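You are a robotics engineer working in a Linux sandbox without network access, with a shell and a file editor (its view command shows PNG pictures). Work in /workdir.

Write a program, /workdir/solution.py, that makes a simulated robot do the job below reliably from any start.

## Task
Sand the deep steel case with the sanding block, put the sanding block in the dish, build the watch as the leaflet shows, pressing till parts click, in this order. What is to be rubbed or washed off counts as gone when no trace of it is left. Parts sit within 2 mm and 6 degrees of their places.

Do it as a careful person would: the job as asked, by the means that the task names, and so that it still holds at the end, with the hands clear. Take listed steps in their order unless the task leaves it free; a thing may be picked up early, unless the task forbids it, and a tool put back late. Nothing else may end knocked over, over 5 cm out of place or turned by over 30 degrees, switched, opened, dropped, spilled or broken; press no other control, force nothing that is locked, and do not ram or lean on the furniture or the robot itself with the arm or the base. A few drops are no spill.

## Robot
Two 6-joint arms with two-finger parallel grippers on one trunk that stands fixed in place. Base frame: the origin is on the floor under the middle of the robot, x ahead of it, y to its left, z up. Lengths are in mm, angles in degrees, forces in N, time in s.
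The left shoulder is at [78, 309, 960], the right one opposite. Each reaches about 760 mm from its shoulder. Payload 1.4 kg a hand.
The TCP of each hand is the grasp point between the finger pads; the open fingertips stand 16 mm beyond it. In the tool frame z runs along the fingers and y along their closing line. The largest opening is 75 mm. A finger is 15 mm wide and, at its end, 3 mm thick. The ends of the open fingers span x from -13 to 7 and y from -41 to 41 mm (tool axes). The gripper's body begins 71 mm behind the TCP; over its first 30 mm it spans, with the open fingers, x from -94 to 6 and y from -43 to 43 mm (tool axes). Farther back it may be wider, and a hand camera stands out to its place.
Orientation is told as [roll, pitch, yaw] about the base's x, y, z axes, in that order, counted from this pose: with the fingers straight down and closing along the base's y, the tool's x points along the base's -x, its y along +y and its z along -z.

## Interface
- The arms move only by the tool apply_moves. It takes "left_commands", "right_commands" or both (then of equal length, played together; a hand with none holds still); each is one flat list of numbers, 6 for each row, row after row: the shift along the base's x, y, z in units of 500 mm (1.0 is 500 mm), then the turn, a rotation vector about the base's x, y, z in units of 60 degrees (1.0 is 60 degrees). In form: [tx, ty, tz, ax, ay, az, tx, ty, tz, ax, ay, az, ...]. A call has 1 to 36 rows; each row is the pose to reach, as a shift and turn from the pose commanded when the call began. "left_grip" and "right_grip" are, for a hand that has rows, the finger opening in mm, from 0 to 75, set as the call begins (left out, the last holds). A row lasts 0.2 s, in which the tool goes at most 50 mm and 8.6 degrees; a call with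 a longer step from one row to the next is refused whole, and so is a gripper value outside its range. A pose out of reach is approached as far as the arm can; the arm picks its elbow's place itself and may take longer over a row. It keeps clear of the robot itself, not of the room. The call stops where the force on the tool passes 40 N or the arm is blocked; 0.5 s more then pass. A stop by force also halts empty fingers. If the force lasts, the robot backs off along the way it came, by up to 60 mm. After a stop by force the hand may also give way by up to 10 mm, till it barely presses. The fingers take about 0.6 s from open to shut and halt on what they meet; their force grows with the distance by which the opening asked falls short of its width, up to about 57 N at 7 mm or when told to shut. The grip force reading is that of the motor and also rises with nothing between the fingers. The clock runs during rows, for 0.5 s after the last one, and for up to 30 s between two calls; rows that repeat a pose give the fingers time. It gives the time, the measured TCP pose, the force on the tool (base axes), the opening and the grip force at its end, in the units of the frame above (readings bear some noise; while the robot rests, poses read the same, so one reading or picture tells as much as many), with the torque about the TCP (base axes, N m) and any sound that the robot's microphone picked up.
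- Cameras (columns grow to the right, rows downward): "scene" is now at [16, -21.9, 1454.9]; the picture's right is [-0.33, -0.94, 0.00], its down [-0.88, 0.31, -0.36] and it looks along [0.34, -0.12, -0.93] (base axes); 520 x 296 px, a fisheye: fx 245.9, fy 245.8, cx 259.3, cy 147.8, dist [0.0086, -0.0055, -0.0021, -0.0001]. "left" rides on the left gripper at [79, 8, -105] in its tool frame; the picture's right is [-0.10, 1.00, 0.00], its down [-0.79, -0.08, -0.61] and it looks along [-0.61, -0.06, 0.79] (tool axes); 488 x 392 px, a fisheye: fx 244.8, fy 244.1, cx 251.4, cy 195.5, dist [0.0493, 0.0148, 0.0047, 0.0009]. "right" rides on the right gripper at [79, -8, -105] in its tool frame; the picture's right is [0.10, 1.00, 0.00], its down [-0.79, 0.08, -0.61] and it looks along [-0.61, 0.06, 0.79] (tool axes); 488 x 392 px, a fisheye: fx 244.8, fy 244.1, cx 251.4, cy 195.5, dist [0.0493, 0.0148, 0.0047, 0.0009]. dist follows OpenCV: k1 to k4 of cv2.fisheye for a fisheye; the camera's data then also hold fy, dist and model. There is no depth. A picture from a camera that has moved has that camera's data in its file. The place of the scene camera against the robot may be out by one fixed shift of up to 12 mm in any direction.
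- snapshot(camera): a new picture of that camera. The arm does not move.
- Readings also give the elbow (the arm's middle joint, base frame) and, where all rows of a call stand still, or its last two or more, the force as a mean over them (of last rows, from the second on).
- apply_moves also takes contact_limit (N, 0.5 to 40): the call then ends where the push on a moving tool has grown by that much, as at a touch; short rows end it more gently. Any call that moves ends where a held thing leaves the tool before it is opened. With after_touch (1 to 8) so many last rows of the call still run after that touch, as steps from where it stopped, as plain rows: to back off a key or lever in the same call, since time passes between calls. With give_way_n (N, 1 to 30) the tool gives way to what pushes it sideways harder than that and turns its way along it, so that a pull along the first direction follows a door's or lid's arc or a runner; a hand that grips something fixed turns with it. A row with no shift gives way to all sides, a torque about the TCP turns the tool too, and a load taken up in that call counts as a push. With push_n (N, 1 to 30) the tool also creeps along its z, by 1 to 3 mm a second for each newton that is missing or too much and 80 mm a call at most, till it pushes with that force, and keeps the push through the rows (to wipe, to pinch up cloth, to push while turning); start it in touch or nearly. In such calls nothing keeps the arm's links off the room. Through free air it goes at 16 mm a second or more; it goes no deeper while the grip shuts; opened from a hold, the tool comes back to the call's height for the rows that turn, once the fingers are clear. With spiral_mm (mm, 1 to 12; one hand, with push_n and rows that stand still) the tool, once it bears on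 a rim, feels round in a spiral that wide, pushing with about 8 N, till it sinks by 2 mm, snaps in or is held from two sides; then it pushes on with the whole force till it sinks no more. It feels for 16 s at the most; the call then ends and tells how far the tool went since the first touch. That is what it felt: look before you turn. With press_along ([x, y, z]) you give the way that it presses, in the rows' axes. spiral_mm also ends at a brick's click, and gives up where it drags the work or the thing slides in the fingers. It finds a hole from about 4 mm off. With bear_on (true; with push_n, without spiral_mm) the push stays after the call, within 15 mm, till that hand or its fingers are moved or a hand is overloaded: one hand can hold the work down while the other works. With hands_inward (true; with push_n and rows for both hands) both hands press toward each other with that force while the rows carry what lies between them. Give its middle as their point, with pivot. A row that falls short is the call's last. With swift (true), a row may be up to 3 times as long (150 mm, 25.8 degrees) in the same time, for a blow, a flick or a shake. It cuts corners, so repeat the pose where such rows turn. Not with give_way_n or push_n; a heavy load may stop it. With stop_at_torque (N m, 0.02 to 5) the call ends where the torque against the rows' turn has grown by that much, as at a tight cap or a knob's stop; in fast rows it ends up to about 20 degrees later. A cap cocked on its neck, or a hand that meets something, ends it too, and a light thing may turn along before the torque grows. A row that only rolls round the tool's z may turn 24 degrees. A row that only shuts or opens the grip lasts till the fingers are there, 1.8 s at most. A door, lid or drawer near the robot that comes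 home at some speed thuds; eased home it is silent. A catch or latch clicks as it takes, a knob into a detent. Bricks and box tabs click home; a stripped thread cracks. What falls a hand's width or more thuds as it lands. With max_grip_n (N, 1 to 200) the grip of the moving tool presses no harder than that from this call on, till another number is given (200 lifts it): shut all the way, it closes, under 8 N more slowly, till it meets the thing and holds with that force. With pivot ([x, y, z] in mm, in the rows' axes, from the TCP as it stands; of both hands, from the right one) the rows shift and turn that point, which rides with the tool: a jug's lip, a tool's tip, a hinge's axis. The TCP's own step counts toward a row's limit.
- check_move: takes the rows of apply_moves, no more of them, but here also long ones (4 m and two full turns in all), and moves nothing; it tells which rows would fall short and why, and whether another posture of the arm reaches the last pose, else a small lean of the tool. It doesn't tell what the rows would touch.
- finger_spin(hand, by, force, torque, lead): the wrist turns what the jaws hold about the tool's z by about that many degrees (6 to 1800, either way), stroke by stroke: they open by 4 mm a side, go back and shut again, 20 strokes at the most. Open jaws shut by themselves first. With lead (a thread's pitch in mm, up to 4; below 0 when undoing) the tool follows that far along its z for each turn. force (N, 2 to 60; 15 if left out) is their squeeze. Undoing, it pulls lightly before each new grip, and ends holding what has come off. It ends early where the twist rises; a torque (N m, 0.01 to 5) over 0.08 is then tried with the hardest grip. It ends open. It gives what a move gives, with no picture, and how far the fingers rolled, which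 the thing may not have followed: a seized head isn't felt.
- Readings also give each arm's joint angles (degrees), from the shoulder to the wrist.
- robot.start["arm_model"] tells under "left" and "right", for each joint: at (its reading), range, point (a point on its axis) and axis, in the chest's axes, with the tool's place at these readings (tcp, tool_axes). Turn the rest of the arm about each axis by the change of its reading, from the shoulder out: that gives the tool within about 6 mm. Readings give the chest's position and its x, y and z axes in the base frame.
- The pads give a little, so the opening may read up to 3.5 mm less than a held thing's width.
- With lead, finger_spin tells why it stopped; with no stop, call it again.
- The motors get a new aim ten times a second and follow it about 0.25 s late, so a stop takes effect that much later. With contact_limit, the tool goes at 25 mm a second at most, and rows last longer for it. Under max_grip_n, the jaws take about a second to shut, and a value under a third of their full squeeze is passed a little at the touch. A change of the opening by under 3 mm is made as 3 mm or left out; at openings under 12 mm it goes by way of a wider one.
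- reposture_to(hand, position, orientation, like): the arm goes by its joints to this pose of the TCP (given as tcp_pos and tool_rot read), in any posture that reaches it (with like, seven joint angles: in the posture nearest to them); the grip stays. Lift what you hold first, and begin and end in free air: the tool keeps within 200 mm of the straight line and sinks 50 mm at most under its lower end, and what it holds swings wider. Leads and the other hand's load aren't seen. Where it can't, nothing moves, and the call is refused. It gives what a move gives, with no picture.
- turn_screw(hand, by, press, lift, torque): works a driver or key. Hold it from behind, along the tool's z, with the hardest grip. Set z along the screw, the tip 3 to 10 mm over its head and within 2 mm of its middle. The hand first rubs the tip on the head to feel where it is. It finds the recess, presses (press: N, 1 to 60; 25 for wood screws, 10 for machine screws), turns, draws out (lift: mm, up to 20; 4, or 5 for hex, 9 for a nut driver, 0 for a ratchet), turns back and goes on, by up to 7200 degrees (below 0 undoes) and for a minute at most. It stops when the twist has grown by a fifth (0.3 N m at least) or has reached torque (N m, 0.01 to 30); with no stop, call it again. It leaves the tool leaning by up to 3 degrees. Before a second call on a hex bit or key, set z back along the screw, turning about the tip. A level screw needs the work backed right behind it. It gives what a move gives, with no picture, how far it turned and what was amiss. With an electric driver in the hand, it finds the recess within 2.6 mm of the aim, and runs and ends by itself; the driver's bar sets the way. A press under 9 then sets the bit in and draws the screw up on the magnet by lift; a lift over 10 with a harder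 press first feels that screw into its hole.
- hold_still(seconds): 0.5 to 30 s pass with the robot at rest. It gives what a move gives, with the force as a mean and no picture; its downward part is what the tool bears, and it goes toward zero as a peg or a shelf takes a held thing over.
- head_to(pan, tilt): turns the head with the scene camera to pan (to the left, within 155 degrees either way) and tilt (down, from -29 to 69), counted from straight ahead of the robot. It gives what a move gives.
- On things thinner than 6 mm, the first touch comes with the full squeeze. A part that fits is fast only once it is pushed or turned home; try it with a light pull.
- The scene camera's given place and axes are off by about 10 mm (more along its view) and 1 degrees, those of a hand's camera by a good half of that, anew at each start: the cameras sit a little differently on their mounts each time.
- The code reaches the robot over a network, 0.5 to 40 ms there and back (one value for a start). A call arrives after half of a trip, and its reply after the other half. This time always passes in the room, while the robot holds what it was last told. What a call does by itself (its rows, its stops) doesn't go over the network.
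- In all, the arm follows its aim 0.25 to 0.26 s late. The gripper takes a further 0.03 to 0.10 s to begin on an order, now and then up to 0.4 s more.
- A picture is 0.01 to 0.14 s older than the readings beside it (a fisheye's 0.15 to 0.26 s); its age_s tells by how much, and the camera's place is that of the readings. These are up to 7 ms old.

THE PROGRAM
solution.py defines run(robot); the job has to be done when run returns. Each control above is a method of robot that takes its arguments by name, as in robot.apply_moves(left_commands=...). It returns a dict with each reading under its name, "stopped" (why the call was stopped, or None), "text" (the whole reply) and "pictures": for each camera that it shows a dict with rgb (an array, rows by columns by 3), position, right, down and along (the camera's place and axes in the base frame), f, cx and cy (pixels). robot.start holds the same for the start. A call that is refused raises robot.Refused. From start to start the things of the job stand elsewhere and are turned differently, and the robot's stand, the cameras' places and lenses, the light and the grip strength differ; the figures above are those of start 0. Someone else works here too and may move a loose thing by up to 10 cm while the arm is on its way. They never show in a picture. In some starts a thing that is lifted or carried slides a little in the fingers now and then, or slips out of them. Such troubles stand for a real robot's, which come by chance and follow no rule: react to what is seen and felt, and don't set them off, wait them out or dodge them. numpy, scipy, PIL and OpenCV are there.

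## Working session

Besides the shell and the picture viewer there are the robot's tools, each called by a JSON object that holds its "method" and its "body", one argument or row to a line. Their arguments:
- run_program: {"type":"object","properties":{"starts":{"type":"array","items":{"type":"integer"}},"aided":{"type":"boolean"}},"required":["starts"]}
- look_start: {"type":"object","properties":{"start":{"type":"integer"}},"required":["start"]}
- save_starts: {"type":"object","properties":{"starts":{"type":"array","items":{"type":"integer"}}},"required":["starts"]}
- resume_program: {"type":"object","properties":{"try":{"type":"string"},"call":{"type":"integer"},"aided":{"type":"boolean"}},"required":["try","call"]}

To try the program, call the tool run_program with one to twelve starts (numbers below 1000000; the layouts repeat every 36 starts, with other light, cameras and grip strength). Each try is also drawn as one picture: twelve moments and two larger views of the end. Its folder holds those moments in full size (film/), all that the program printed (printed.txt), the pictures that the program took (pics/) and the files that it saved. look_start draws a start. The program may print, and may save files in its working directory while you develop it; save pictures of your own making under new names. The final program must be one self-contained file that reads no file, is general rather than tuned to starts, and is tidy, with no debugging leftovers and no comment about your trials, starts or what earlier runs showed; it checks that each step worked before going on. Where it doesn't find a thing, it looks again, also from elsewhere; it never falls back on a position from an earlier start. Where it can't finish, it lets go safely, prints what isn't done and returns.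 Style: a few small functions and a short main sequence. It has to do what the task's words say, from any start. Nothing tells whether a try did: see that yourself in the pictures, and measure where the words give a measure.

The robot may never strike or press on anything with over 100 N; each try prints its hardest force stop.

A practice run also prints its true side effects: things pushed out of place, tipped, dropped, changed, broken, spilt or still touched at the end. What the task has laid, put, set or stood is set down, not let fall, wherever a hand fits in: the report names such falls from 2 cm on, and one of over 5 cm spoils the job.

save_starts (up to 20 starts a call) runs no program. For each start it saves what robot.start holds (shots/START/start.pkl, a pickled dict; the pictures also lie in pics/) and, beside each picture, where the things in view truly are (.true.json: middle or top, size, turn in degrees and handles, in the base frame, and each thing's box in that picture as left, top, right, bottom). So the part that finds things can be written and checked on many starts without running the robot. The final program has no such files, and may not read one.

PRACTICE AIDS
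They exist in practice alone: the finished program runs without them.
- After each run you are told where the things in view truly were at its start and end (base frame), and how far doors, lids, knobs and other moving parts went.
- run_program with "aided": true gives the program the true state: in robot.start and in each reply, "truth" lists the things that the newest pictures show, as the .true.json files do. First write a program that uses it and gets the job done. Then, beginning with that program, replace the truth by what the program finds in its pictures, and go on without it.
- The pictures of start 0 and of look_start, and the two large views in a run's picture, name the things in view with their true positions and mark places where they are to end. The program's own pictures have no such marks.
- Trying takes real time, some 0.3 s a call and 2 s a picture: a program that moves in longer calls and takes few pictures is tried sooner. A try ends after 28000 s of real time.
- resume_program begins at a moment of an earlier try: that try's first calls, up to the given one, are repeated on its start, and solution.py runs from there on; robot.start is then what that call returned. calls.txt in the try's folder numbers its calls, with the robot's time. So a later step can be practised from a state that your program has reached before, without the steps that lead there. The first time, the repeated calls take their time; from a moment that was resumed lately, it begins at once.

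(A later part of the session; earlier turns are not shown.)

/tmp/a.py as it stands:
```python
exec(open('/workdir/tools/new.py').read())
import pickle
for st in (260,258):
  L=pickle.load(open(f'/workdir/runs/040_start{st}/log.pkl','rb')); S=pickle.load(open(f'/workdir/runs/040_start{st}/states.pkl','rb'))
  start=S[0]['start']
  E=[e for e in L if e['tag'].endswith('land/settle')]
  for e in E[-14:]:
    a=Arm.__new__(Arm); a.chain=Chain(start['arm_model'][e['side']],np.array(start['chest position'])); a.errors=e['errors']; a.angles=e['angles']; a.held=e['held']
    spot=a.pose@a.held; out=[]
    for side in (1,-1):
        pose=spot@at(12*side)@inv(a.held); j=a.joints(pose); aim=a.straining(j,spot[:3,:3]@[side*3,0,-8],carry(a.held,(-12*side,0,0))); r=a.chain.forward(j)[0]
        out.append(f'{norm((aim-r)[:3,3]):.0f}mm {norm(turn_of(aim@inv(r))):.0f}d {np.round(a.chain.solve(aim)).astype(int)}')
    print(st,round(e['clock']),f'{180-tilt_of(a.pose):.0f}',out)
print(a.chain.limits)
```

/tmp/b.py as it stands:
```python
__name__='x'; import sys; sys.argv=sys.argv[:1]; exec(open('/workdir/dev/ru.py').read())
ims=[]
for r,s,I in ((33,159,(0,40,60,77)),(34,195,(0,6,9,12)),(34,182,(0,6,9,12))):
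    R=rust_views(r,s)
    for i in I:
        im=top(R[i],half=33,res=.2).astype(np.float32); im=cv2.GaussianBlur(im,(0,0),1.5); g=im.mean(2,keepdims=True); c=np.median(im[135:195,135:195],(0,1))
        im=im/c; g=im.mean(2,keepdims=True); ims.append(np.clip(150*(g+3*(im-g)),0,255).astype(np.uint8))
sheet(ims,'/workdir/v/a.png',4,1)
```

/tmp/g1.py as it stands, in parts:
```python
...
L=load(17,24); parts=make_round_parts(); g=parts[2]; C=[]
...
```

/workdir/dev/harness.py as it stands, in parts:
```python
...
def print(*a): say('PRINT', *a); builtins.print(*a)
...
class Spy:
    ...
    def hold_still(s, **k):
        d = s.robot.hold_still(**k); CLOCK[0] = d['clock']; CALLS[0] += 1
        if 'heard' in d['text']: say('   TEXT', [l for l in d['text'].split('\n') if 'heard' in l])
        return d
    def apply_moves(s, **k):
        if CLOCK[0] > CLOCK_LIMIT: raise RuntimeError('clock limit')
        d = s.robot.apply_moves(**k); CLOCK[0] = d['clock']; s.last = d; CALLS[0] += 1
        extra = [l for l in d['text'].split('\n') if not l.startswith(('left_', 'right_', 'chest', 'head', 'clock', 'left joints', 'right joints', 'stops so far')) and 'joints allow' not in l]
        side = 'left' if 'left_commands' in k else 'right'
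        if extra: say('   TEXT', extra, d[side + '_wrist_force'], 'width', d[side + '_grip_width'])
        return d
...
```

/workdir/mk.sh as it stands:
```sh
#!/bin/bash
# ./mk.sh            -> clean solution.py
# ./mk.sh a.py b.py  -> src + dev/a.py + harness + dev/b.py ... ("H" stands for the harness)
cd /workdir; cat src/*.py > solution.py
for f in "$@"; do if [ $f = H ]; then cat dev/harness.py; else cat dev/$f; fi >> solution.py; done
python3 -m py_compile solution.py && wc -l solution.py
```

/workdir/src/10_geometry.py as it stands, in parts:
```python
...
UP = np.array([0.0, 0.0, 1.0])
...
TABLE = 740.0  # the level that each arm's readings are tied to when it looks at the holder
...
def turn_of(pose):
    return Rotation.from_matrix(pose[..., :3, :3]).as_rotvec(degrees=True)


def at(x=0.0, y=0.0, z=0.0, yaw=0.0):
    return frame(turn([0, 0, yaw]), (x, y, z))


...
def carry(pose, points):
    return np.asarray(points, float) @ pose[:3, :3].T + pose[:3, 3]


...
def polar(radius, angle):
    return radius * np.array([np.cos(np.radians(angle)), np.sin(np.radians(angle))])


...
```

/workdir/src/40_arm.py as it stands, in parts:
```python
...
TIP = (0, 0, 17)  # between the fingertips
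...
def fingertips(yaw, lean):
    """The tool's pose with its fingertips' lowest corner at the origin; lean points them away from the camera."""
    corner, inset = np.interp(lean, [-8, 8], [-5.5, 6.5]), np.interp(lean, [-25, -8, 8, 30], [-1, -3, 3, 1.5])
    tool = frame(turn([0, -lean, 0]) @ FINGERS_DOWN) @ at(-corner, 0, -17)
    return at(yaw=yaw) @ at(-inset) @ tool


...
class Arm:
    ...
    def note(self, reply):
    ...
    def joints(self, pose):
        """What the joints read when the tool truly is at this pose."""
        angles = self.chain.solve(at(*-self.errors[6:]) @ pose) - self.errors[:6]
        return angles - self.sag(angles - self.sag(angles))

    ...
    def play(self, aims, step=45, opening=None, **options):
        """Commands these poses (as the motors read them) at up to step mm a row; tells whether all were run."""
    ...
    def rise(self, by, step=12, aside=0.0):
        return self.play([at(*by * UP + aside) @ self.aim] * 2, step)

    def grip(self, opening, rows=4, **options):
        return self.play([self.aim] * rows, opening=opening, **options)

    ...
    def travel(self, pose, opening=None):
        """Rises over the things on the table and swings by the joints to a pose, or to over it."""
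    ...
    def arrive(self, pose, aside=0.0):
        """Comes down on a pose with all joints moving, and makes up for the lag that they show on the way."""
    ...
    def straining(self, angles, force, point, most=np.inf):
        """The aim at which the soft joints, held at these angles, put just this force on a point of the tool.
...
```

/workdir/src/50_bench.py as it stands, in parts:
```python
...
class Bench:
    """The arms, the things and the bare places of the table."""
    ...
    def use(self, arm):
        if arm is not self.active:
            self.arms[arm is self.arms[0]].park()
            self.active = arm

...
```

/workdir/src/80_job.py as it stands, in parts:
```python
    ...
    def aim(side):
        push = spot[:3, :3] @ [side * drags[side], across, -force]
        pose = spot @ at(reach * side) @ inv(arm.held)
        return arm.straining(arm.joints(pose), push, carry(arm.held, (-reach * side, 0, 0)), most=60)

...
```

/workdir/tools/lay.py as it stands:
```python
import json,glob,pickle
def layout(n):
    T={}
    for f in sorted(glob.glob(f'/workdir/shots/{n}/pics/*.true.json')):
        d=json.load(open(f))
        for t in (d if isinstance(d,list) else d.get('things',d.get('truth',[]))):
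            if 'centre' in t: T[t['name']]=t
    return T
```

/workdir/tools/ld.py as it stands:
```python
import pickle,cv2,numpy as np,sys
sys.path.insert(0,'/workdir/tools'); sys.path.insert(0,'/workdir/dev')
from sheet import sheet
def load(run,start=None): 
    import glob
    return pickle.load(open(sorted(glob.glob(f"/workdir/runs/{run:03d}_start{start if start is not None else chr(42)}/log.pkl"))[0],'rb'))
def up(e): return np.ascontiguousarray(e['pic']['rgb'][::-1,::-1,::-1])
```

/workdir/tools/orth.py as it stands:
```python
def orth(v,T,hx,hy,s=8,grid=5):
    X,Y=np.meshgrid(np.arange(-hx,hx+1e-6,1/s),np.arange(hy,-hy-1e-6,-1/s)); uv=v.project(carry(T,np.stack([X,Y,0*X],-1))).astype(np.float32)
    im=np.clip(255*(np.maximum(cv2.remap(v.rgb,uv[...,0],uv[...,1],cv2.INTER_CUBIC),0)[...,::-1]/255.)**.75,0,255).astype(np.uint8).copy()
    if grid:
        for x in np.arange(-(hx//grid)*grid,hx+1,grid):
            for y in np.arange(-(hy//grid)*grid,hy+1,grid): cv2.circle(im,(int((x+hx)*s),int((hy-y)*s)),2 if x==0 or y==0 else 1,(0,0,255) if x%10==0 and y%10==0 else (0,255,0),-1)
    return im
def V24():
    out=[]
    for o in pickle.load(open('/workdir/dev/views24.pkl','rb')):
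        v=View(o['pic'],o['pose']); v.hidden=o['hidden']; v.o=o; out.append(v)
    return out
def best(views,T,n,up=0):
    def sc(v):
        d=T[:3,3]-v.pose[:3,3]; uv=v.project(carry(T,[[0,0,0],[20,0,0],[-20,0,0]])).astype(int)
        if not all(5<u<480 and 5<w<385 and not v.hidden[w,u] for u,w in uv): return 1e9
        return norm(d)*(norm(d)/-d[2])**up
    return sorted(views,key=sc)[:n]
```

{"method": "run_program", "body": {
  "starts": [322],
  "aided": true
}}

```text
start 322: the program ran to its end; ended at 428 s after 273 calls; force stops 0; side effects: none; picture: runs/045_start322/film.png
truly, at the start (base frame, mm): sanding block middle [388.0, -50.0, 751.0], turned -174.0 degrees; deep steel case middle [472.0, -50.0, 768.0], turned -90.0 degrees; dish top [480.0, -275.0, 744.0], turned -90.0 degrees; movement ring middle [407.0, 160.0, 759.0], turned -89.0 degrees; dial movement middle [408.0, 90.0, 760.0], turned -159.0 degrees; domed watch glass middle [351.0, 159.0, 759.0], turned -89.0 degrees; fluted bezel middle [352.0, 89.0, 760.0], turned -89.0 degrees; buckle strap middle [375.0, -335.0, 742.0], turned 27.0 degrees; tail strap middle [358.0, -176.0, 759.0], turned -73.0 degrees; strap rest middle [337.0, -184.0, 748.0], turned -73.0 degrees; dish middle [480.0, -275.0, 747.0], turned -90.0 degrees; watch parts board middle [380.0, 124.0, 749.0], turned -89.0 degrees; watch leaflet middle [653.0, -148.0, 873.0], turned -94.0 degrees; red tin middle [390.0, -495.0, 752.0], turned -80.0 degrees
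truly, at the end (base frame, mm): sanding block middle [388.0, -50.0, 751.0], turned -174.0 degrees; deep steel case middle [472.0, -50.0, 768.0], turned -90.0 degrees; dish top [480.0, -275.0, 744.0], turned -90.0 degrees; movement ring middle [407.0, 160.0, 759.0], turned -89.0 degrees; dial movement middle [408.0, 90.0, 760.0], turned -159.0 degrees; domed watch glass middle [351.0, 159.0, 759.0], turned -89.0 degrees; fluted bezel middle [352.0, 89.0, 760.0], turned -89.0 degrees; buckle strap middle [375.0, -335.0, 742.0], turned 27.0 degrees; tail strap middle [358.0, -176.0, 759.0], turned -73.0 degrees; watch leaflet middle [654.0, -148.0, 873.0], turned -93.0 degrees; dish middle [480.0, -275.0, 747.0], turned -90.0 degrees; strap rest middle [337.0, -184.0, 748.0], turned -73.0 degrees; watch parts board middle [380.0, 124.0, 749.0], turned -89.0 degrees; strap carton middle [510.0, -500.0, 749.0], turned -6.0 degrees; red tin middle [390.0, -495.0, 752.0], turned -80.0 degrees
48 55 1 [-1.3 -1.4 -3.4] | [1.6 2.6 5.8] 0 3.9 [0.5 0.5 3.1] 46 1.4 [0.7 0.5 3.1] 0 3.7 [0.9 1.2 4.3] 46 1.4
48 55 8 [-0.6 -0.5 -0.5] | [0.5 0.8 0.7] 0 5.3 [0.5 0.6 0.7] 46 2.8 [0.5 0.9 1.6] 0 5.3 [ 0.  -0.3 -0.7] 46 2.8
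48 48 1 [ 0.1  0.3 -0.9] | [-0.1 -0.4  0.6] 0 4.0 [0.7 0.8 2.9] 46 1.6 [0.2 0.  2.6] 0 4.0 [-0.9 -1.3 -0.9] 46 1.5
48 48 8 [-1.2 -0.1 -2. ] | [1.7 0.8 4.4] 0 5.2 [ 0.4 -0.2  1.4] 46 3.1 [ 0.8 -0.1  0.9] 0 5.0 [ 0.6 -0.2  1.3] 46 3.1
48 40 1 [-0.3 -1.8 -2.5] | [1.5 0.8 3.5] 0 3.7 [0.6 0.6 2.5] 46 1.4 [0.5 0.7 1.3] 0 3.9 [1.1 1.5 4.6] 46 1.4
48 40 8 [-0.6 -2.1 -2.9] | [0.7 0.9 2.2] 0 5.2 [0.6 0.7 1.4] 46 3.3 [0.4 1.1 1.6] 0 5.3 [1.  1.5 2.3] 46 2.8
48 35 1 [-0.1 -1.6 -0.5] | [-0.7  0.  -2.8] 0 3.8 [ 0.   1.  -1.3] 46 1.7 [ 0.1  0.7 -1.5] 0 3.8 [1.3 2.1 4.3] 46 1.7
48 35 8 [ 0.4 -0.5 -1.1] | [-0.5 -0.7 -1.6] 0 5.3 [-0.4 -0.5 -0.9] 46 2.8 [-0.7 -0.8 -1.5] 0 5.1 [-0.3 -0.4 -0.1] 46 3.0
20 55 1 [-0.8  0.3 -1.8] | [0.4 0.2 2.1] 0 3.8 [0.8 0.3 2.1] 46 1.7 [0.6 0.1 2.3] 0 3.8 [0.9 0.5 2.6] 46 1.5
20 55 8 [-0.5 -0.3 -2. ] | [0.5 0.6 2.9] 0 5.0 [0.5 0.5 2.8] 46 3.1 [0.  0.3 3.2] 0 5.2 [0.8 0.5 2.7] 46 3.1
20 48 1 [-0.1 -0.2 -1.5] | [-0.5 -1.1 -1.2] 0 3.7 [-0.4 -0.6  0.6] 46 1.8 [-0.2 -0.7 -0.6] 0 3.8 [-0.7 -0.5 -2. ] 45 1.7
20 48 8 [-1.8 -0.7 -2.9] | [0.4 0.  0.4] 0 5.1 [ 0.8  0.2 -0.9] 46 3.0 [2.  0.7 3.3] 0 5.3 [1.9 0.7 3.2] 46 3.0
20 40 1 [-2.  -1.3 -3.9] | [ 1.  -0.1 -0.2] 0 3.8 [1.3 0.1 1.6] 46 1.6 [ 2.1 -0.2  2.8] 0 3.8 [1.4 0.4 0.8] 46 1.4
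20 40 8 [-0.9 -1.8 -3. ] | [2.2 1.2 5.2] 0 5.2 [0.7 1.1 1.2] 46 3.1 [0.6 0.6 2.7] 0 5.2 [0.7 0.9 2.8] 46 3.1
20 35 1 [-0.8 -0.9 -1.9] | [1.7 0.4 1.8] 0 3.9 [1.5 0.3 1.7] 46 1.6 [1.5 0.4 1.8] 0 3.8 [1.5 0.5 1.7] 46 1.7
20 35 8 [-0.4 -0.5 -2.1] | [ 0.9 -0.1  2.5] 0 5.3 [2.1 0.2 5.1] 46 3.2 [ 0.6 -0.3  2.1] 0 5.2 [ 0.5 -0.3  1.6] 46 3.0
```

```bash
cd /workdir && cat > dev/e_drift.py <<'E'

def run(robot):
    b=Bench(robot); arm=b.arms[1]; b.use(arm)
    def clock(): return robot.hold_still(seconds=.5)['clock']
    for bearing,yaw,e in ((48,-40,48),(20,0,40),(-10,0,45)):
        lo,hi=300,600
        for _ in range(12):
            r=(lo+hi)/2; pose=at(*(polar(r,bearing)+(60,-300)),TABLE+50)@fingertips(yaw,8)
            a=arm.joints(pose)[2]
            lo,hi=(r,hi) if e<a<500 else (lo,r)
        for mode in 'ABCDE':
            try:
                arm.travel(pose,46); arm.arrive(pose)
            except Trouble as t: print(e,t); continue
            p0=arm.read[:3,3]; out=[np.round(p0-arm.aim[:3,3],1), '|']
            if mode=='C': arm.aim=arm.read
            for k,w in enumerate((20,46,20,46,20,46)):
                t0=clock()
                if mode=='A': arm.play([arm.aim])
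                if mode=='E': arm.play([arm.aim]*10)
                if mode=='B': arm.play([at(z=.6*(-1)**k*-1)@arm.aim],opening=w,max_grip_n=200)
                if mode=='C': arm.grip(w,1,max_grip_n=200)
                if mode=='D': arm.play([at(z=.6*(-1)**k*-1)@arm.aim],opening=w,max_grip_n=12)
                w0=arm.width; t1=clock(); arm.note(robot.hold_still(seconds=1))
                out+=[f'{(arm.read[:3,3]-p0)[2]:.1f}', f'({w0:.0f},{arm.width:.0f},{t1-t0-.5:.1f}s)'*(k<2)]
            print(bearing,e,mode,*out)
E
./mk.sh e_drift.py
```

```text
1610 solution.py
```

{"method": "run_program", "body": {
  "starts": [322],
  "aided": true
}}

```text
start 322: the program ran to its end; ended at 549 s after 436 calls; force stops 0; side effects: none; picture: runs/046_start322/film.png
truly, at the start (base frame, mm): sanding block middle [388.0, -50.0, 751.0], turned -174.0 degrees; deep steel case middle [472.0, -50.0, 768.0], turned -90.0 degrees; dish top [480.0, -275.0, 744.0], turned -90.0 degrees; movement ring middle [407.0, 160.0, 759.0], turned -89.0 degrees; dial movement middle [408.0, 90.0, 760.0], turned -159.0 degrees; domed watch glass middle [351.0, 159.0, 759.0], turned -89.0 degrees; fluted bezel middle [352.0, 89.0, 760.0], turned -89.0 degrees; buckle strap middle [375.0, -335.0, 742.0], turned 27.0 degrees; tail strap middle [358.0, -176.0, 759.0], turned -73.0 degrees; strap rest middle [337.0, -184.0, 748.0], turned -73.0 degrees; dish middle [480.0, -275.0, 747.0], turned -90.0 degrees; watch parts board middle [380.0, 124.0, 749.0], turned -89.0 degrees; watch leaflet middle [653.0, -148.0, 873.0], turned -94.0 degrees; red tin middle [390.0, -495.0, 752.0], turned -80.0 degrees
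truly, at the end (base frame, mm): sanding block middle [388.0, -50.0, 751.0], turned -174.0 degrees; deep steel case middle [472.0, -50.0, 768.0], turned -90.0 degrees; dish top [480.0, -275.0, 744.0], turned -90.0 degrees; movement ring middle [407.0, 160.0, 759.0], turned -89.0 degrees; dial movement middle [408.0, 90.0, 760.0], turned -159.0 degrees; domed watch glass middle [351.0, 159.0, 759.0], turned -89.0 degrees; fluted bezel middle [352.0, 89.0, 760.0], turned -89.0 degrees; buckle strap middle [375.0, -335.0, 742.0], turned 27.0 degrees; tail strap middle [358.0, -176.0, 759.0], turned -73.0 degrees; strap carton middle [510.0, -500.0, 749.0], turned -6.0 degrees; dish middle [480.0, -275.0, 747.0], turned -90.0 degrees; red tin middle [390.0, -495.0, 752.0], turned -80.0 degrees; parcel box left back ear middle [552.0, -592.0, 741.0], turned to 0.0 degrees (shut 90.0, open 0.0); parcel box left side middle [462.0, -592.0, 741.0], turned to 0.0 degrees (shut 90.0, open 0.0); parcel box left lid wing middle [641.0, -602.0, 741.0], turned to 0.0 degrees (shut 90.0, open 0.0); watch leaflet middle [672.0, -160.0, 873.0], turned -91.0 degrees
truly, parts that move: parcel box left back ear turns from 90 (shut) to 0 (open) degrees: 0 at the start, 0 to 0 on the way, 0 at the end; parcel box left side turns from 90 (shut) to 0 (open) degrees: 0 at the start, 0 to 0 on the way, 0 at the end; parcel box left lid wing turns from 90 (shut) to 0 (open) degrees: 0 at the start, 0 to 0 on the way, 0 at the end
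48 48 A [-1.  -1.4 -2.6] | 0.0 (46,46,1.2s) 0.2 (46,46,1.2s) 0.3  0.4  0.5  0.7 
48 48 B [-1.9 -0.6 -0.4] | 0.1 (20,20,1.5s) 0.8 (46,46,1.4s) 0.8  2.2  -0.9  2.0 
48 48 C [-1.1 -0.  -2.5] | 0.5 (20,20,1.4s) 3.9 (46,46,1.4s) 3.5  0.6  3.8  3.5 
48 48 D [ 0.8 -0.6  0.6] | -1.1 (21,21,2.6s) -1.5 (46,46,1.4s) 0.0  1.9  2.9  2.9 
48 48 E [-0.1 -0.8 -0.6] | 0.1 (46,46,3.0s) 0.2 (46,46,3.0s) 0.3  0.4  0.5  0.6 
20 40 A [-1.3 -1.6 -1.6] | 0.2 (46,46,1.3s) 0.4 (46,46,1.3s) 0.5  0.6  0.8  0.9 
20 40 B [-0.9 -0.9 -0.3] | 0.8 (20,20,1.4s) -0.3 (46,46,1.5s) -0.9  5.3  5.0  2.1 
20 40 C [-4.  -2.1 -7.5] | 5.1 (20,20,1.5s) 0.6 (46,46,1.4s) 0.3  -0.3  1.2  5.0 
20 40 D [0.8 0.9 1.1] | -0.4 (19,19,3.2s) 3.5 (46,46,1.4s) -0.7  3.0  -0.6  2.2 
20 40 E [ 0.8  0.9 -0. ] | 0.1 (46,46,3.1s) 0.2 (46,46,3.0s) 0.4  0.5  0.5  1.1 
-10 45 A [2.1 1.3 3.1] | 0.0 (46,46,1.2s) 0.0 (46,46,1.3s) 0.0  -0.1  -0.1  -0.1 
-10 45 B [1.5 1.5 4. ] | -1.2 (20,20,1.5s) 0.1 (46,46,1.5s) -0.2  -2.0  0.3  -2.0 
-10 45 C [3.5 1.  4.5] | -3.3 (20,20,1.4s) -2.4 (46,46,1.4s) -2.2  0.0  -3.7  0.1 
-10 45 D [-1.1  0.3 -2.1] | 0.2 (21,21,2.8s) 0.7 (46,46,1.4s) -0.3  -0.2  -1.7  -2.8 
-10 45 E [-1.7 -0.4 -1.6] | 0.6 (46,46,3.1s) 0.7 (46,46,3.0s) 0.7  0.8  0.8  0.9
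```

```bash
cd /workdir && cat > dev/d1.py <<'E'
exec(open('/workdir/tools/new.py').read())
import glob,pickle,collections
R=collections.defaultdict(list)
for f in sorted(glob.glob('runs/04[12]_*/log.pkl')+glob.glob('runs/03[0-4]_*/log.pkl')):
    try: L=pickle.load(open(f,'rb'))
    except Exception as e: continue
    for a,b,c in zip(L,L[1:],L[2:]):
        if b['load'] and not a['load'] and c['load']:
            h0=b['held']; h=c['held']
            low=lambda h: min(carry(inv(h),[(6.5,0,16),(-5.6,0,16)])[:,2])
            R[b['load']].append((round(low(h0),1),round(low(h),1),round(b['angles'][2])))
    del L
for k,v in R.items(): print(k,' '.join(f'{a}/{b}@{e}' for a,b,e in v))
E
python3 dev/d1.py
```

```text
sanding block 7.7/7.4@48 6.4/6.5@108 6.8/6.7@98 6.7/7.1@58 5.3/5.7@52 7.7/8.0@57 7.4/7.2@38 6.5/6.7@76 6.7/6.6@55 6.9/7.1@82 7.4/7.5@113 5.7/6.2@76 6.8/6.8@85 6.5/6.2@90 5.8/5.9@90 7.2/7.3@76 6.3/6.6@105 6.5/6.3@88 6.1/6.0@116 8.3/8.1@41 8.3/8.0@101 8.5/8.4@114 9.2/9.3@93 8.5/8.5@92 8.6/8.5@125 9.2/9.0@34 8.1/7.9@99 8.3/8.2@113 8.8/8.6@77 8.4/8.3@91 6.7/6.7@93
movement ring 2.3/2.7@71 0.2/-0.1@113 -0.1/0.1@112 1.1/1.3@117 1.0/0.9@112 0.5/0.5@113 0.7/0.5@101 1.0/1.0@71 1.2/1.0@110 1.6/1.6@110 0.4/0.0@57 0.1/0.1@97 2.3/2.6@40 3.9/3.3@48 3.4/3.4@80 1.2/1.1@71 0.2/-0.0@107
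dial 3.3/3.5@91 2.3/2.5@103 1.8/1.8@97 3.0/2.2@84 2.7/2.4@125 3.3/2.9@109 2.4/2.5@119 3.4/3.3@90 1.9/2.0@102 6.9/6.7@34 4.5/4.2@67 1.3/1.1@92 2.5/2.3@64 0.9/0.6@43 3.1/2.8@87 4.0/3.9@40
glass -1.5/-1.4@84 0.6/0.6@132 1.8/1.7@54 1.4/1.3@130 0.5/0.4@124 1.0/1.4@92 0.6/0.2@91 1.0/0.5@127 0.8/0.8@122 0.9/0.7@86 1.1/1.3@125 1.3/1.2@47 1.8/1.5@103 0.9/0.8@117 0.8/0.8@44 1.6/1.6@89 3.7/3.6@85 1.8/1.9@102
bezel 0.7/0.6@103 5.9/5.5@40 2.7/2.7@133 1.8/1.8@118 2.1/2.1@130 2.9/3.3@102 3.6/4.2@65 3.0/2.9@98 2.9/2.8@103 2.4/2.0@74 2.2/2.2@33 2.0/1.9@101
buckle strap -0.3/-0.4@145 2.2/2.2@29 1.7/1.6@144 3.0/3.1@129 1.7/1.8@110 0.9/1.4@132 1.2/1.4@105 1.5/1.5@50 -1.3/-1.2@52 1.3/1.4@99
tail strap 0.6/1.0@132 -2.9/-2.7@80 1.5/1.7@133 0.7/1.5@137 0.8/1.3@133 0.3/0.8@121 -4.5/-4.4@96 1.1/1.4@107
```

```bash
cd /workdir && cat > dev/e_drift.py <<'E'

def run(robot):
    b=Bench(robot); arm=b.arms[1]; b.use(arm)
    def clock(): return robot.hold_still(seconds=.5)['clock']
    for bearing,yaw,e in ((48,-40,48),(20,0,40),(0,0,90)):
        lo,hi=300,600
        for _ in range(12):
            r=(lo+hi)/2; pose=at(*(polar(r,bearing)+(60,-300)),TABLE+50)@fingertips(yaw,8)
            a=arm.joints(pose)[2]
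            lo,hi=(r,hi) if e<a<500 else (lo,r)
        for mode in 'FGHJK':
            try:
                arm.travel(pose,46); arm.arrive(pose)
            except Trouble as t: print(e,t); continue
            p0=arm.read[:3,3]; a0=arm.angles; out=[np.round(p0-arm.aim[:3,3],1), '|']; aim=arm.aim; J=[]
            for k,w in enumerate((20,46,20,46,20,46)):
                if mode=='F': arm.grip(46,1)
                if mode=='G': arm.grip(46-3.5*(w<30),1)
                if mode=='H': arm.grip(w,1)
                if mode in 'JK':
                    arm.play([at(z=14)@aim]*2,8); arm.play([at(z=4)@aim]*2,4)
                    arm.play([aim]*2,1,opening=w if mode=='J' else None)
                out+=[f'{(arm.read[:3,3]-p0)[2]:.1f}']; J.append(np.round(arm.angles-a0,2))
            print(bearing,e,mode,*out)
            if mode=='H': print(*J)
E
./mk.sh e_drift.py
```

```text
1609 solution.py
```

{"method": "run_program", "body": {
  "starts": [322],
  "aided": true
}}

```text
start 322: the program ran to its end; ended at 315 s after 238 calls; force stops 0; side effects: none; picture: runs/047_start322/film.png
truly, at the start (base frame, mm): sanding block middle [388.0, -50.0, 751.0], turned -174.0 degrees; deep steel case middle [472.0, -50.0, 768.0], turned -90.0 degrees; dish top [480.0, -275.0, 744.0], turned -90.0 degrees; movement ring middle [407.0, 160.0, 759.0], turned -89.0 degrees; dial movement middle [408.0, 90.0, 760.0], turned -159.0 degrees; domed watch glass middle [351.0, 159.0, 759.0], turned -89.0 degrees; fluted bezel middle [352.0, 89.0, 760.0], turned -89.0 degrees; buckle strap middle [375.0, -335.0, 742.0], turned 27.0 degrees; tail strap middle [358.0, -176.0, 759.0], turned -73.0 degrees; strap rest middle [337.0, -184.0, 748.0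], turned -73.0 degrees; dish middle [480.0, -275.0, 747.0], turned -90.0 degrees; watch parts board middle [380.0, 124.0, 749.0], turned -89.0 degrees; watch leaflet middle [653.0, -148.0, 873.0], turned -94.0 degrees; red tin middle [390.0, -495.0, 752.0], turned -80.0 degrees
truly, at the end (base frame, mm): sanding block middle [388.0, -50.0, 751.0], turned -174.0 degrees; deep steel case middle [472.0, -50.0, 768.0], turned -90.0 degrees; dish top [480.0, -275.0, 744.0], turned -90.0 degrees; movement ring middle [407.0, 160.0, 759.0], turned -89.0 degrees; dial movement middle [408.0, 90.0, 760.0], turned -159.0 degrees; domed watch glass middle [351.0, 159.0, 759.0], turned -89.0 degrees; fluted bezel middle [352.0, 89.0, 760.0], turned -89.0 degrees; buckle strap middle [375.0, -335.0, 742.0], turned 27.0 degrees; tail strap middle [358.0, -176.0, 759.0], turned -73.0 degrees; dish middle [480.0, -275.0, 747.0], turned -90.0 degrees; strap rest middle [337.0, -184.0, 748.0], turned -73.0 degrees; strap carton middle [510.0, -500.0, 749.0], turned -6.0 degrees; red tin middle [390.0, -495.0, 752.0], turned -80.0 degrees; watch leaflet middle [653.0, -148.0, 873.0], turned -94.0 degrees; parcel box left side middle [462.0, -592.0, 741.0], turned to 0.0 degrees (shut 90.0, open 0.0); parcel box left back ear middle [552.0, -592.0, 741.0], turned to 0.0 degrees (shut 90.0, open 0.0)
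truly, parts that move: parcel box left side turns from 90 (shut) to 0 (open) degrees: 0 at the start, 0 to 0 on the way, 0 at the end; parcel box left back ear turns from 90 (shut) to 0 (open) degrees: 0 at the start, 0 to 0 on the way, 0 at the end
48 48 F [-1.3 -1.4 -2.4] | 1.0 1.3 1.3 1.3 1.3 1.4
48 48 G [-1.8 -0.4 -2.4] | 0.3 -0.3 3.6 1.9 0.3 -0.3
48 48 H [-1.1 -0.5 -2.7] | 3.1 3.2 3.8 2.2 1.3 3.2
[ 0.01  0.07 -0.85  0.72  0.09 -0.4 ] [-0.02  0.08 -0.9   0.77  0.09 -0.32] [-0.02  0.23 -1.31  0.83  0.08 -0.36] [-0.01  0.26 -1.02  0.6   0.08 -0.33] [-0.01  0.3  -0.88  0.64  0.1  -0.3 ] [-0.    0.42 -1.54  1.08  0.09 -0.31]
48 48 J [-0.3 -0.4 -1.9] | -0.4 1.0 2.2 4.4 2.6 3.8
48 48 K [-1.1 -0.6 -2.3] | 3.4 3.5 3.4 4.1 2.3 0.6
20 40 F [-1.5 -0.9 -1.6] | 0.0 0.1 0.1 0.1 0.1 0.1
20 40 G [-1.3 -1.2 -3.8] | 1.7 0.2 -0.5 1.2 1.3 4.8
20 40 H [-0.9 -1.2 -3.3] | -0.3 -0.2 0.3 0.1 -0.7 0.8
[ 0.01 -0.24  0.54 -0.3   0.    0.01] [ 0.19 -0.51  1.03 -0.74  0.29 -0.03] [ 0.13 -0.56  1.01 -0.76  0.33  0.02] [ 0.11 -0.64  1.22 -0.89  0.32 -0.01] [ 0.14 -0.76  1.64 -1.19  0.33  0.03] [ 0.08 -0.88  1.52 -1.08  0.26 -0.04]
20 40 J [-1.  -1.2 -1.2] | 0.3 0.0 0.8 -1.9 2.8 -1.0
20 40 K [-1.4 -1.1 -1.9] | 1.1 1.7 0.3 1.0 1.6 0.5
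0 90 F [1.1 0.2 2.6] | 0.0 0.0 0.0 0.0 0.0 -0.1
0 90 G [2.  1.  3.5] | -3.3 -2.7 -2.7 -2.7 -2.8 -3.5
0 90 H [ 0.8 -0.5  2.5] | -1.5 -1.8 -2.6 -2.6 -2.6 -2.6
[ 0.    0.36 -0.23  0.37 -0.1   0.  ] [ 0.01  0.44 -0.3   0.16 -0.1   0.01] [ 0.03  0.36  0.05 -0.1  -0.1   0.03] [ 0.01  0.36  0.05 -0.1  -0.1   0.01] [ 0.04  0.36  0.05 -0.1  -0.09  0.04] [ 0.06  0.38  0.01 -0.09 -0.09  0.05]
0 90 J [0.4 0.1 1.4] | 0.8 0.8 0.7 -0.1 0.6 0.4
0 90 K [ 0.1 -0.   1.4] | 0.3 0.8 1.0 0.6 0.1 0.5
```

```bash
cd /workdir && cat > dev/e_drift.py <<'E'

def run(robot):
    b=Bench(robot); arm=b.arms[1]; b.use(arm)
    for bearing,yaw,e in ((48,-40,48),(20,0,38),(0,0,90)):
        lo,hi=300,600
        for _ in range(12):
            r=(lo+hi)/2; pose=at(*(polar(r,bearing)+(60,-300)),TABLE+50)@fingertips(yaw,8)
            a=arm.joints(pose)[2]
            lo,hi=(r,hi) if e<a<500 else (lo,r)
        arm.travel(pose,46)
        for mode in 'HLM':
            out=[]
            for k in range(6):
                arm.grip(46,1); arm.arrive(pose); p0=arm.read[:3,3]; lag=(p0-arm.aim[:3,3])[2]
                if mode=='H': arm.grip(30,1,max_grip_n=12)
                if mode=='L': arm.play([arm.read],opening=30,max_grip_n=12)
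                if mode=='M': arm.play([arm.read]); arm.grip(30,1,max_grip_n=12)
                d=arm.read[:3,3]-p0
                out+=[f'{lag:.1f}:[{d[0]:.1f} {d[1]:.1f} {d[2]:.1f}]']
            print(bearing,e,mode,*out)
    print(robot.apply_moves(right_commands=[0]*6,right_grip=50)['text'])
E
./mk.sh e_drift.py
```

```text
1605 solution.py
```

{"method": "run_program", "body": {
  "starts": [322],
  "aided": true
}}

```text
start 322: the program ran to its end; ended at 428 s after 348 calls; force stops 0; side effects: none; picture: runs/048_start322/film.png
truly, at the start (base frame, mm): sanding block middle [388.0, -50.0, 751.0], turned -174.0 degrees; deep steel case middle [472.0, -50.0, 768.0], turned -90.0 degrees; dish top [480.0, -275.0, 744.0], turned -90.0 degrees; movement ring middle [407.0, 160.0, 759.0], turned -89.0 degrees; dial movement middle [408.0, 90.0, 760.0], turned -159.0 degrees; domed watch glass middle [351.0, 159.0, 759.0], turned -89.0 degrees; fluted bezel middle [352.0, 89.0, 760.0], turned -89.0 degrees; buckle strap middle [375.0, -335.0, 742.0], turned 27.0 degrees; tail strap middle [358.0, -176.0, 759.0], turned -73.0 degrees; strap rest middle [337.0, -184.0, 748.0], turned -73.0 degrees; dish middle [480.0, -275.0, 747.0], turned -90.0 degrees; watch parts board middle [380.0, 124.0, 749.0], turned -89.0 degrees; watch leaflet middle [653.0, -148.0, 873.0], turned -94.0 degrees; red tin middle [390.0, -495.0, 752.0], turned -80.0 degrees
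truly, at the end (base frame, mm): sanding block middle [388.0, -50.0, 751.0], turned -174.0 degrees; deep steel case middle [472.0, -50.0, 768.0], turned -90.0 degrees; dish top [480.0, -275.0, 744.0], turned -90.0 degrees; movement ring middle [407.0, 160.0, 759.0], turned -89.0 degrees; dial movement middle [408.0, 90.0, 760.0], turned -159.0 degrees; domed watch glass middle [351.0, 159.0, 759.0], turned -89.0 degrees; fluted bezel middle [352.0, 89.0, 760.0], turned -89.0 degrees; buckle strap middle [375.0, -335.0, 742.0], turned 27.0 degrees; tail strap middle [358.0, -176.0, 759.0], turned -73.0 degrees; dish middle [480.0, -275.0, 747.0], turned -90.0 degrees; strap rest middle [337.0, -184.0, 748.0], turned -73.0 degrees; strap carton middle [510.0, -500.0, 749.0], turned -6.0 degrees; red tin middle [390.0, -495.0, 752.0], turned -80.0 degrees; watch leaflet middle [654.0, -148.0, 873.0], turned -93.0 degrees; parcel box left side middle [462.0, -592.0, 741.0], turned to 0.0 degrees (shut 90.0, open 0.0); parcel box left back ear middle [552.0, -592.0, 741.0], turned to 0.0 degrees (shut 90.0, open 0.0)
truly, parts that move: parcel box left side turns from 90 (shut) to 0 (open) degrees: 0 at the start, 0 to 0 on the way, 0 at the end; parcel box left back ear turns from 90 (shut) to 0 (open) degrees: 0 at the start, 0 to 0 on the way, 0 at the end
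48 48 H -2.6:[1.4 1.1 3.4] -2.7:[0.9 0.9 3.2] 0.0:[0.4 1.0 2.7] -3.9:[0.8 -0.3 3.0] -3.3:[-0.8 1.0 3.8] -1.4:[1.0 0.6 2.6]
48 48 L -1.6:[0.4 0.8 0.8] -2.6:[0.3 -1.2 0.4] -1.6:[-0.4 1.1 0.8] -0.1:[-0.4 -1.4 -1.5] -3.7:[0.2 -0.2 -0.1] -4.2:[0.0 1.1 1.0]
48 48 M -2.4:[0.7 0.2 3.0] -4.1:[-1.6 -1.2 -3.0] -4.1:[0.0 -0.5 0.3] -2.9:[-1.2 -1.3 -3.9] -2.8:[-0.5 -1.1 -1.2] -1.4:[1.3 0.0 0.9]
20 38 H -3.5:[1.5 0.0 2.8] -2.8:[1.1 0.8 2.5] -2.1:[1.5 0.2 1.5] -2.6:[-0.1 -0.5 -0.3] -2.7:[2.8 -1.4 3.4] -3.5:[2.6 0.6 5.7]
20 38 L -3.1:[0.9 -0.7 -0.2] -3.5:[2.8 0.4 3.1] -3.3:[0.6 -0.3 -1.1] -4.0:[0.9 0.9 0.1] -3.9:[1.3 -0.1 -0.6] -3.7:[2.2 1.0 2.4]
20 38 M -2.9:[1.2 -0.5 -0.6] -2.1:[1.0 -1.2 -1.7] -3.2:[0.4 0.2 -2.5] -3.2:[1.0 0.6 -1.0] -3.6:[1.4 -0.6 0.1] -2.4:[1.3 1.0 2.0]
0 90 H 1.4:[0.1 0.4 -1.2] 2.7:[-2.3 0.6 -3.1] 1.9:[-1.5 -0.2 -2.4] 2.5:[-0.9 0.2 -2.4] 1.6:[-0.6 0.1 -0.1] -0.6:[0.4 0.9 0.7]
0 90 L 1.7:[1.5 0.0 1.5] 1.5:[1.1 0.6 0.7] 2.3:[0.2 0.7 -1.9] 0.5:[0.7 1.1 0.8] 1.9:[2.0 0.7 0.5] 2.1:[1.1 0.3 0.2]
0 90 M 2.0:[1.4 -0.2 0.4] 0.3:[0.2 0.4 -0.5] 0.6:[0.9 0.0 0.0] 2.3:[1.0 -0.3 0.1] 0.4:[0.5 -0.2 -1.0] 0.2:[0.5 -0.5 -1.2]
clock: 428.1
left_tcp_pos: [279.9, 433.9, 974.1]
left_tool_rot: [0.8, 0.1, 0.1]
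left_wrist_force: [-1.2, -0.6, 0.2]
left_mean force: [0.2, -0.16, -0.26]
left_moment: [0.0, 0.01, 0.01]
left_grip_width: 75.0
left_grasp_force: 0.1
left_joint angles: [-26.5, 4.9, 0.0, 100.8, 74.0, 90.8, -26.4]
left_elbow: [97.8, 319.1, 1223.1]
right_tcp_pos: [468.3, -301.2, 805.5]
right_tool_rot: [0.1, -8.9, -0.1]
right_wrist_force: [-1.3, 0.2, -0.5]
right_mean force: [-0.62, 0.07, 0.0]
right_moment: [-0.01, 0.02, 0.04]
right_grip_width: 49.6
right_grasp_force: 0.1
right_joint angles: [-0.2, 39.9, 0.0, 90.5, 40.8, 89.9, -0.1]
right_elbow: [248.9, -301.1, 1163.1]
right joints allow a turn about the tool's z of: [120.0, -120.0]
chest position: [-0.0, -0.0, 960.0]
chest axes: [[1.0, 0.0, 0.0], [0.0, 1.0, 0.0], [0.0, 0.0, 1.0]]
head pan, tilt: [18.4, 66.7]
```

```bash
cd /workdir && cat > dev/d2.py <<'E'
exec(open('/workdir/tools/new.py').read())
import glob,pickle,collections
for f in sorted(glob.glob('runs/041_*/log.pkl')+glob.glob('runs/042_*/log.pkl'))[:8]:
    L=pickle.load(open(f,'rb')); print(f)
    for side in ('left','right'):
        D=np.array([[e['clock'],*(e['read']-e['aim'])[:3,3]] for e in L if e['side']==side])
        n=max(len(D)//9,5)
        print(' ',side,*[f'{D[k,0]:.0f}:{np.round(np.median(D[k:k+n,1:],0),1)}' for k in range(0,len(D)-3,n)])
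    del L
E
python3 dev/d2.py; grep -h "TEXT" runs/04[12]*/log.txt | grep -v snap | sed 's/^ *[0-9.]* *//' | cut -c1-150 | sed 's/[0-9.-]\+/N/g' | sort | uniq -c | sort -rn | head
```

```text
runs/041_start253/log.pkl
  left 13:[-0.1  0.6  0.6] 141:[-0.4  0.4  1.3] 227:[ 0.9 -0.1  2.6] 374:[ 0.6 -0.1  3.5] 571:[ 0.6  0.8 -0.1] 701:[ 0.3 -0.4  1.5] 843:[-0.5 -1.1  2.6] 985:[ 0.5 -0.8  0.9] 1163:[ 0.4  0.7 -2.1]
  right 55:[-0.1  0.3  1. ] 1308:[-0.1 -0.3  1. ] 1381:[-0.3 -0.3  0.7] 1441:[ 0.1 -0.1  0.6] 1504:[-0.2  0.3  0.4] 1564:[-0.7  0.9  0.7] 1627:[-0.7  0.2 -0.4] 1702:[-0.5  0.2  1.5] 1773:[-0.7  0.3  1.4]
runs/041_start260/log.pkl
  left 22:[-0.5  0.3  1.1] 1337:[-1.1 -0.4 -0.1] 1380:[-0.4  0.6 -0.9] 1463:[-0.2  0.3  0.1] 1503:[0.1 0.5 0.5] 1635:[-0.4 -0.1 -0.3] 1895:[0.1 1.5 1. ] 2084:[-0.3  0.5  0. ] 2338:[0.3 0.5 2.3] 2536:[0.4 0.4 1.2]
  right 67:[0.5 0.1 1.2] 370:[-1.5 -0.1  0.9] 768:[-1.5  1.2  0.2] 1184:[-1.2  1.5  0.7] 1582:[-0.9  1.5  0.2] 1838:[-1.   1.1  0.1] 2118:[-0.4  1.5 -0.7] 2365:[-0.4  1.2 -0. ] 2617:[-0.7  1.8 -0.2]
runs/041_start269/log.pkl
  left 25:[0.2 0.9 1.4] 146:[ 0.9 -0.   1.6] 227:[1.7 0.6 2.9] 330:[0.5 0.1 2.1] 393:[0.1 0.  0. ] 455:[ 0.8 -1.4  7.4]
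  right 65:[ 0.1 -0.5 -1.1]
runs/041_start284/log.pkl
  left 13:[0.1 0.1 0.7] 1246:[-0.1  0.7 -2.8]
  right 60:[-0.4  0.   1.1] 282:[1.1 0.  1.5] 692:[0.8 0.8 2. ] 1132:[ 0.5 -0.1  0. ] 1380:[ 0.4 -0.   0.5] 1480:[0.  0.7 5.5] 1577:[-1.4 -1.  -3.5] 1693:[0.3 0.8 0.6] 1797:[-0.4  1.   1.6]
runs/042_start291/log.pkl
  left 25:[0.1 0.5 0.1] 231:[ 1.3 -0.1  3.1] 267:[ 0.9 -0.5  2.7] 297:[0.1 0.4 1. ] 337:[0.1 0.2 0.6] 380:[-0.2  0.4 -2.8] 418:[0.6 0.5 1.3] 466:[-0.3 -0.7  2.6]
  right 68:[-0.2 -0.9 -1.1] 136:[0.4 1.  1.3] 178:[-1.7 -0.9  1.1]
runs/042_start293/log.pkl
  left 16:[-0.5 -0.2  1.4] 200:[-0.9  1.2 -0.8] 250:[-0.3  0.5 -0.1] 297:[-0.6  0.9 -0.5] 334:[-2.1  0.6 -1.1] 384:[-0.7  0.7 -1.3] 423:[-1.9  0.2 -2.5] 455:[-0.8  0.9 -1.3] 501:[ 0.2 -1.7  3.8]
  right 60:[ 0.3 -0.7  0.2] 129:[0.  0.7 0.5] 543:[0.4 1.8 8.2] 627:[0.1 3.3 8. ] 757:[-0.3  2.5  4. ] 886:[-0.2  1.1  1.3] 998:[-1.1  0.9  1.8] 1054:[-2.1  0.3  1.5] 1117:[-2.2  1.   0.8] 1177:[-1.9  1.3  2.3]
runs/042_start306/log.pkl
  left 16:[0.2 0.2 0.8]
  right 62:[0.3 0.  0.6] 142:[-0.9 -0.6 -2.2] 211:[ 0.1 -1.2 -1.3] 273:[-0.  -0.5 -0. ] 347:[ 0.   0.4 -0.9] 401:[-0.2  0.2  0.7] 462:[0.1 0.1 0.3] 552:[-1.  -0.2 -2.1] 609:[ 0.7 -0.3  1.7] 679:[1.7 0.4 1.5]
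runs/042_start307/log.pkl
  left 23:[0.5 0.3 1.5] 204:[-0.3  1.  -0.9] 478:[-0.1 -0.2  2. ]
  right 64:[-0.5 -0.1  0.7] 151:[-0.   1.   2.3] 317:[-0.5 -0.7  0.7] 403:[0.1 0.  0.6] 605:[ 0.7 -1.   2.9] 682:[ 0.1 -1.4  2.1] 749:[-0.1 -1.5  3. ] 825:[ 0.9 -1.2  0.1] 905:[ 0.7 -2.1 -3.6] 1058:[ 3.3 -2.5 -2.8]
      7 TEXT ['stopped in row N (left hand): the arm was blocked; the commanded pose is now the measured one'] [N, N, N] width N
      1 TEXT ['stopped in row N (right hand): the arm was blocked (hand on something outside); the commanded pose is now the measured one'] [N, N, N] wi
      1 TEXT ['stopped in row N (right hand): the arm was blocked (hand on something outside); the commanded pose is now the measured one'] [N, N, N] 
      1 TEXT ['stopped in row N (left hand): the held thing left the tool; the commanded pose is now the measured one'] [N, N, N] width N
      1 TEXT ["right hand out of reach, approached as far as the arm can: row N (row N: the arm would meet the robot's body; short by N mm and N degrees)"
      1 TEXT ["left hand out of reach, approached as far as the arm can: row N (row N: the arm would meet the robot's body; short by N mm and N degrees)"]
      1 TEXT ["left hand out of reach, approached as far as the arm can: row N (row N: the arm would meet the robot's body; short by N mm and N degrees)
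```

```bash
cd /workdir && cat > dev/e_drift.py <<'E'

def run(robot):
    b=Bench(robot); arm=b.arms[1]; b.use(arm)
    pose=at(330,-300,TABLE+80)@fingertips(0,8)
    def offset(tag):
        D=[]
        for k in range(4):
            arm.play([arm.aim],opening=40+8*(k%2)); D.append([*(arm.read-arm.aim)[:3,3],*turn_of(arm.read@inv(arm.aim))])
        print(tag,np.round(np.mean(D,0),1),np.round(np.std(D,0),1))
    arm.travel(pose,46); offset('start'); home=arm.aim
    for k in range(2):
        # deliberate bookkeeping error, then reposture
        arm.aim=at(3,3,-5)@arm.aim; offset('spoilt')
        r=robot.hold_still(seconds=.5); arm.note(r); want=arm.read
        t=r['clock']; r=robot.reposture_to(hand='right',position=list(r['right_tcp_pos']),orientation=list(r['right_tool_rot']),like=list(r['right_joint angles']))
        arm.note(r); print(r['clock']-t, np.round((arm.read-want)[:3,3],1), [l for l in r['text'].split('\n') if not l.startswith(('left','right_'))][:6])
        arm.aim=want; offset('repostured')
    print(arm.play([at(-170,250,0)@home]*2)); arm.play([home]*2); offset('body')
    arm.aim=arm.read
    print(arm.play([at(400,0,0)@home]*2)); arm.play([home]*2); offset('far')
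    arm.aim=arm.read
    for k in range(2):
        arm.play([at(-70,0,-75)@home]*2); p=arm.aim; print([arm.play([arm.straining(arm.angles,-f*UP,np.array(TIP))]*2,20) for f in (8,20)], arm.play([arm.straining(arm.angles,-45*UP,np.array(TIP))]*4,45)); arm.rise(30); arm.play([home]*2); offset('blocked')
        arm.aim=arm.read
E
./mk.sh e_drift.py; python3 - <<'P'
import json,glob
exec(open('/workdir/tools/lay.py').read())
print(layout(0))
P
```

```text
1608 solution.py
{'sanding block': {'name': 'sanding block', 'centre': [484.0, -87.0, 751.0], 'size': [44.0, 25.0, 22.0], 'yaw': 72.0, 'tilt': 0, 'foot_top_z': [740.0, 762.0], 'box': [230, 95, 244, 104]}, 'deep steel case': {'name': 'deep steel case', 'centre': [572.0, -100.0, 768.0], 'size': [59.0, 49.0, 12.0], 'yaw': -90.0, 'tilt': 0, 'foot_top_z': [762.0, 773.0], 'box': [225, 71, 243, 83]}, 'movement ring': {'name': 'movement ring', 'centre': [536.0, 113.0, 759.0], 'size': [37.0, 37.0, 4.0], 'yaw': -104.0, 'tilt': 0, 'foot_top_z': [757.0, 762.0]}, 'dial movement': {'name': 'dial movement', 'centre': [519.0, 45.0, 760.0], 'size': [37.0, 37.0, 7.0], 'yaw': -174.0, 'tilt': 0, 'foot_top_z': [757.0, 764.0], 'box': [192, 96, 202, 105]}, 'domed watch glass': {'name': 'domed watch glass', 'centre': [481.0, 127.0, 759.0], 'size': [40.0, 40.0, 5.0], 'yaw': -104.0, 'tilt': 0, 'foot_top_z': [757.0, 762.0]}, 'fluted bezel': {'name': 'fluted bezel', 'centre': [465.0, 58.0, 760.0], 'size': [46.0, 46.0, 7.0], 'yaw': -104.0, 'tilt': 0, 'foot_top_z': [757.0, 764.0], 'box': [190, 108, 205, 121]}, 'buckle strap': {'name': 'buckle strap', 'centre': [493.0, -167.0, 742.0], 'size': [85.0, 24.0, 4.0], 'yaw': -165.0, 'tilt': 0, 'foot_top_z': [740.0, 744.0], 'box': [249, 84, 264, 103]}, 'tail strap': {'name': 'tail strap', 'centre': [463.0, -286.0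, 759.0], 'size': [114.0, 21.0, 4.0], 'yaw': -111.0, 'tilt': 0, 'foot_top_z': [757.0, 761.0], 'box': [277, 84, 297, 92]}, 'strap rest': {'name': 'strap rest', 'centre': [442.0, -279.0, 748.0], 'size': [120.0, 90.0, 17.0], 'yaw': -111.0, 'tilt': 0, 'foot_top_z': [740.0, 757.0], 'box': [276, 84, 305, 108]}, 'watch parts board': {'name': 'watch parts board', 'centre': [500.0, 86.0, 749.0], 'size': [135.0, 120.0, 19.0], 'yaw': -104.0, 'tilt': 0, 'foot_top_z': [740.0, 759.0], 'box': [168, 95, 209, 128]}, 'dish': {'name': 'dish', 'centre': [580.0, -325.0, 747.0], 'size': [90.0, 80.0, 14.0], 'yaw': -90.0, 'tilt': 0, 'foot_top_z': [740.0, 754.0]}}
```

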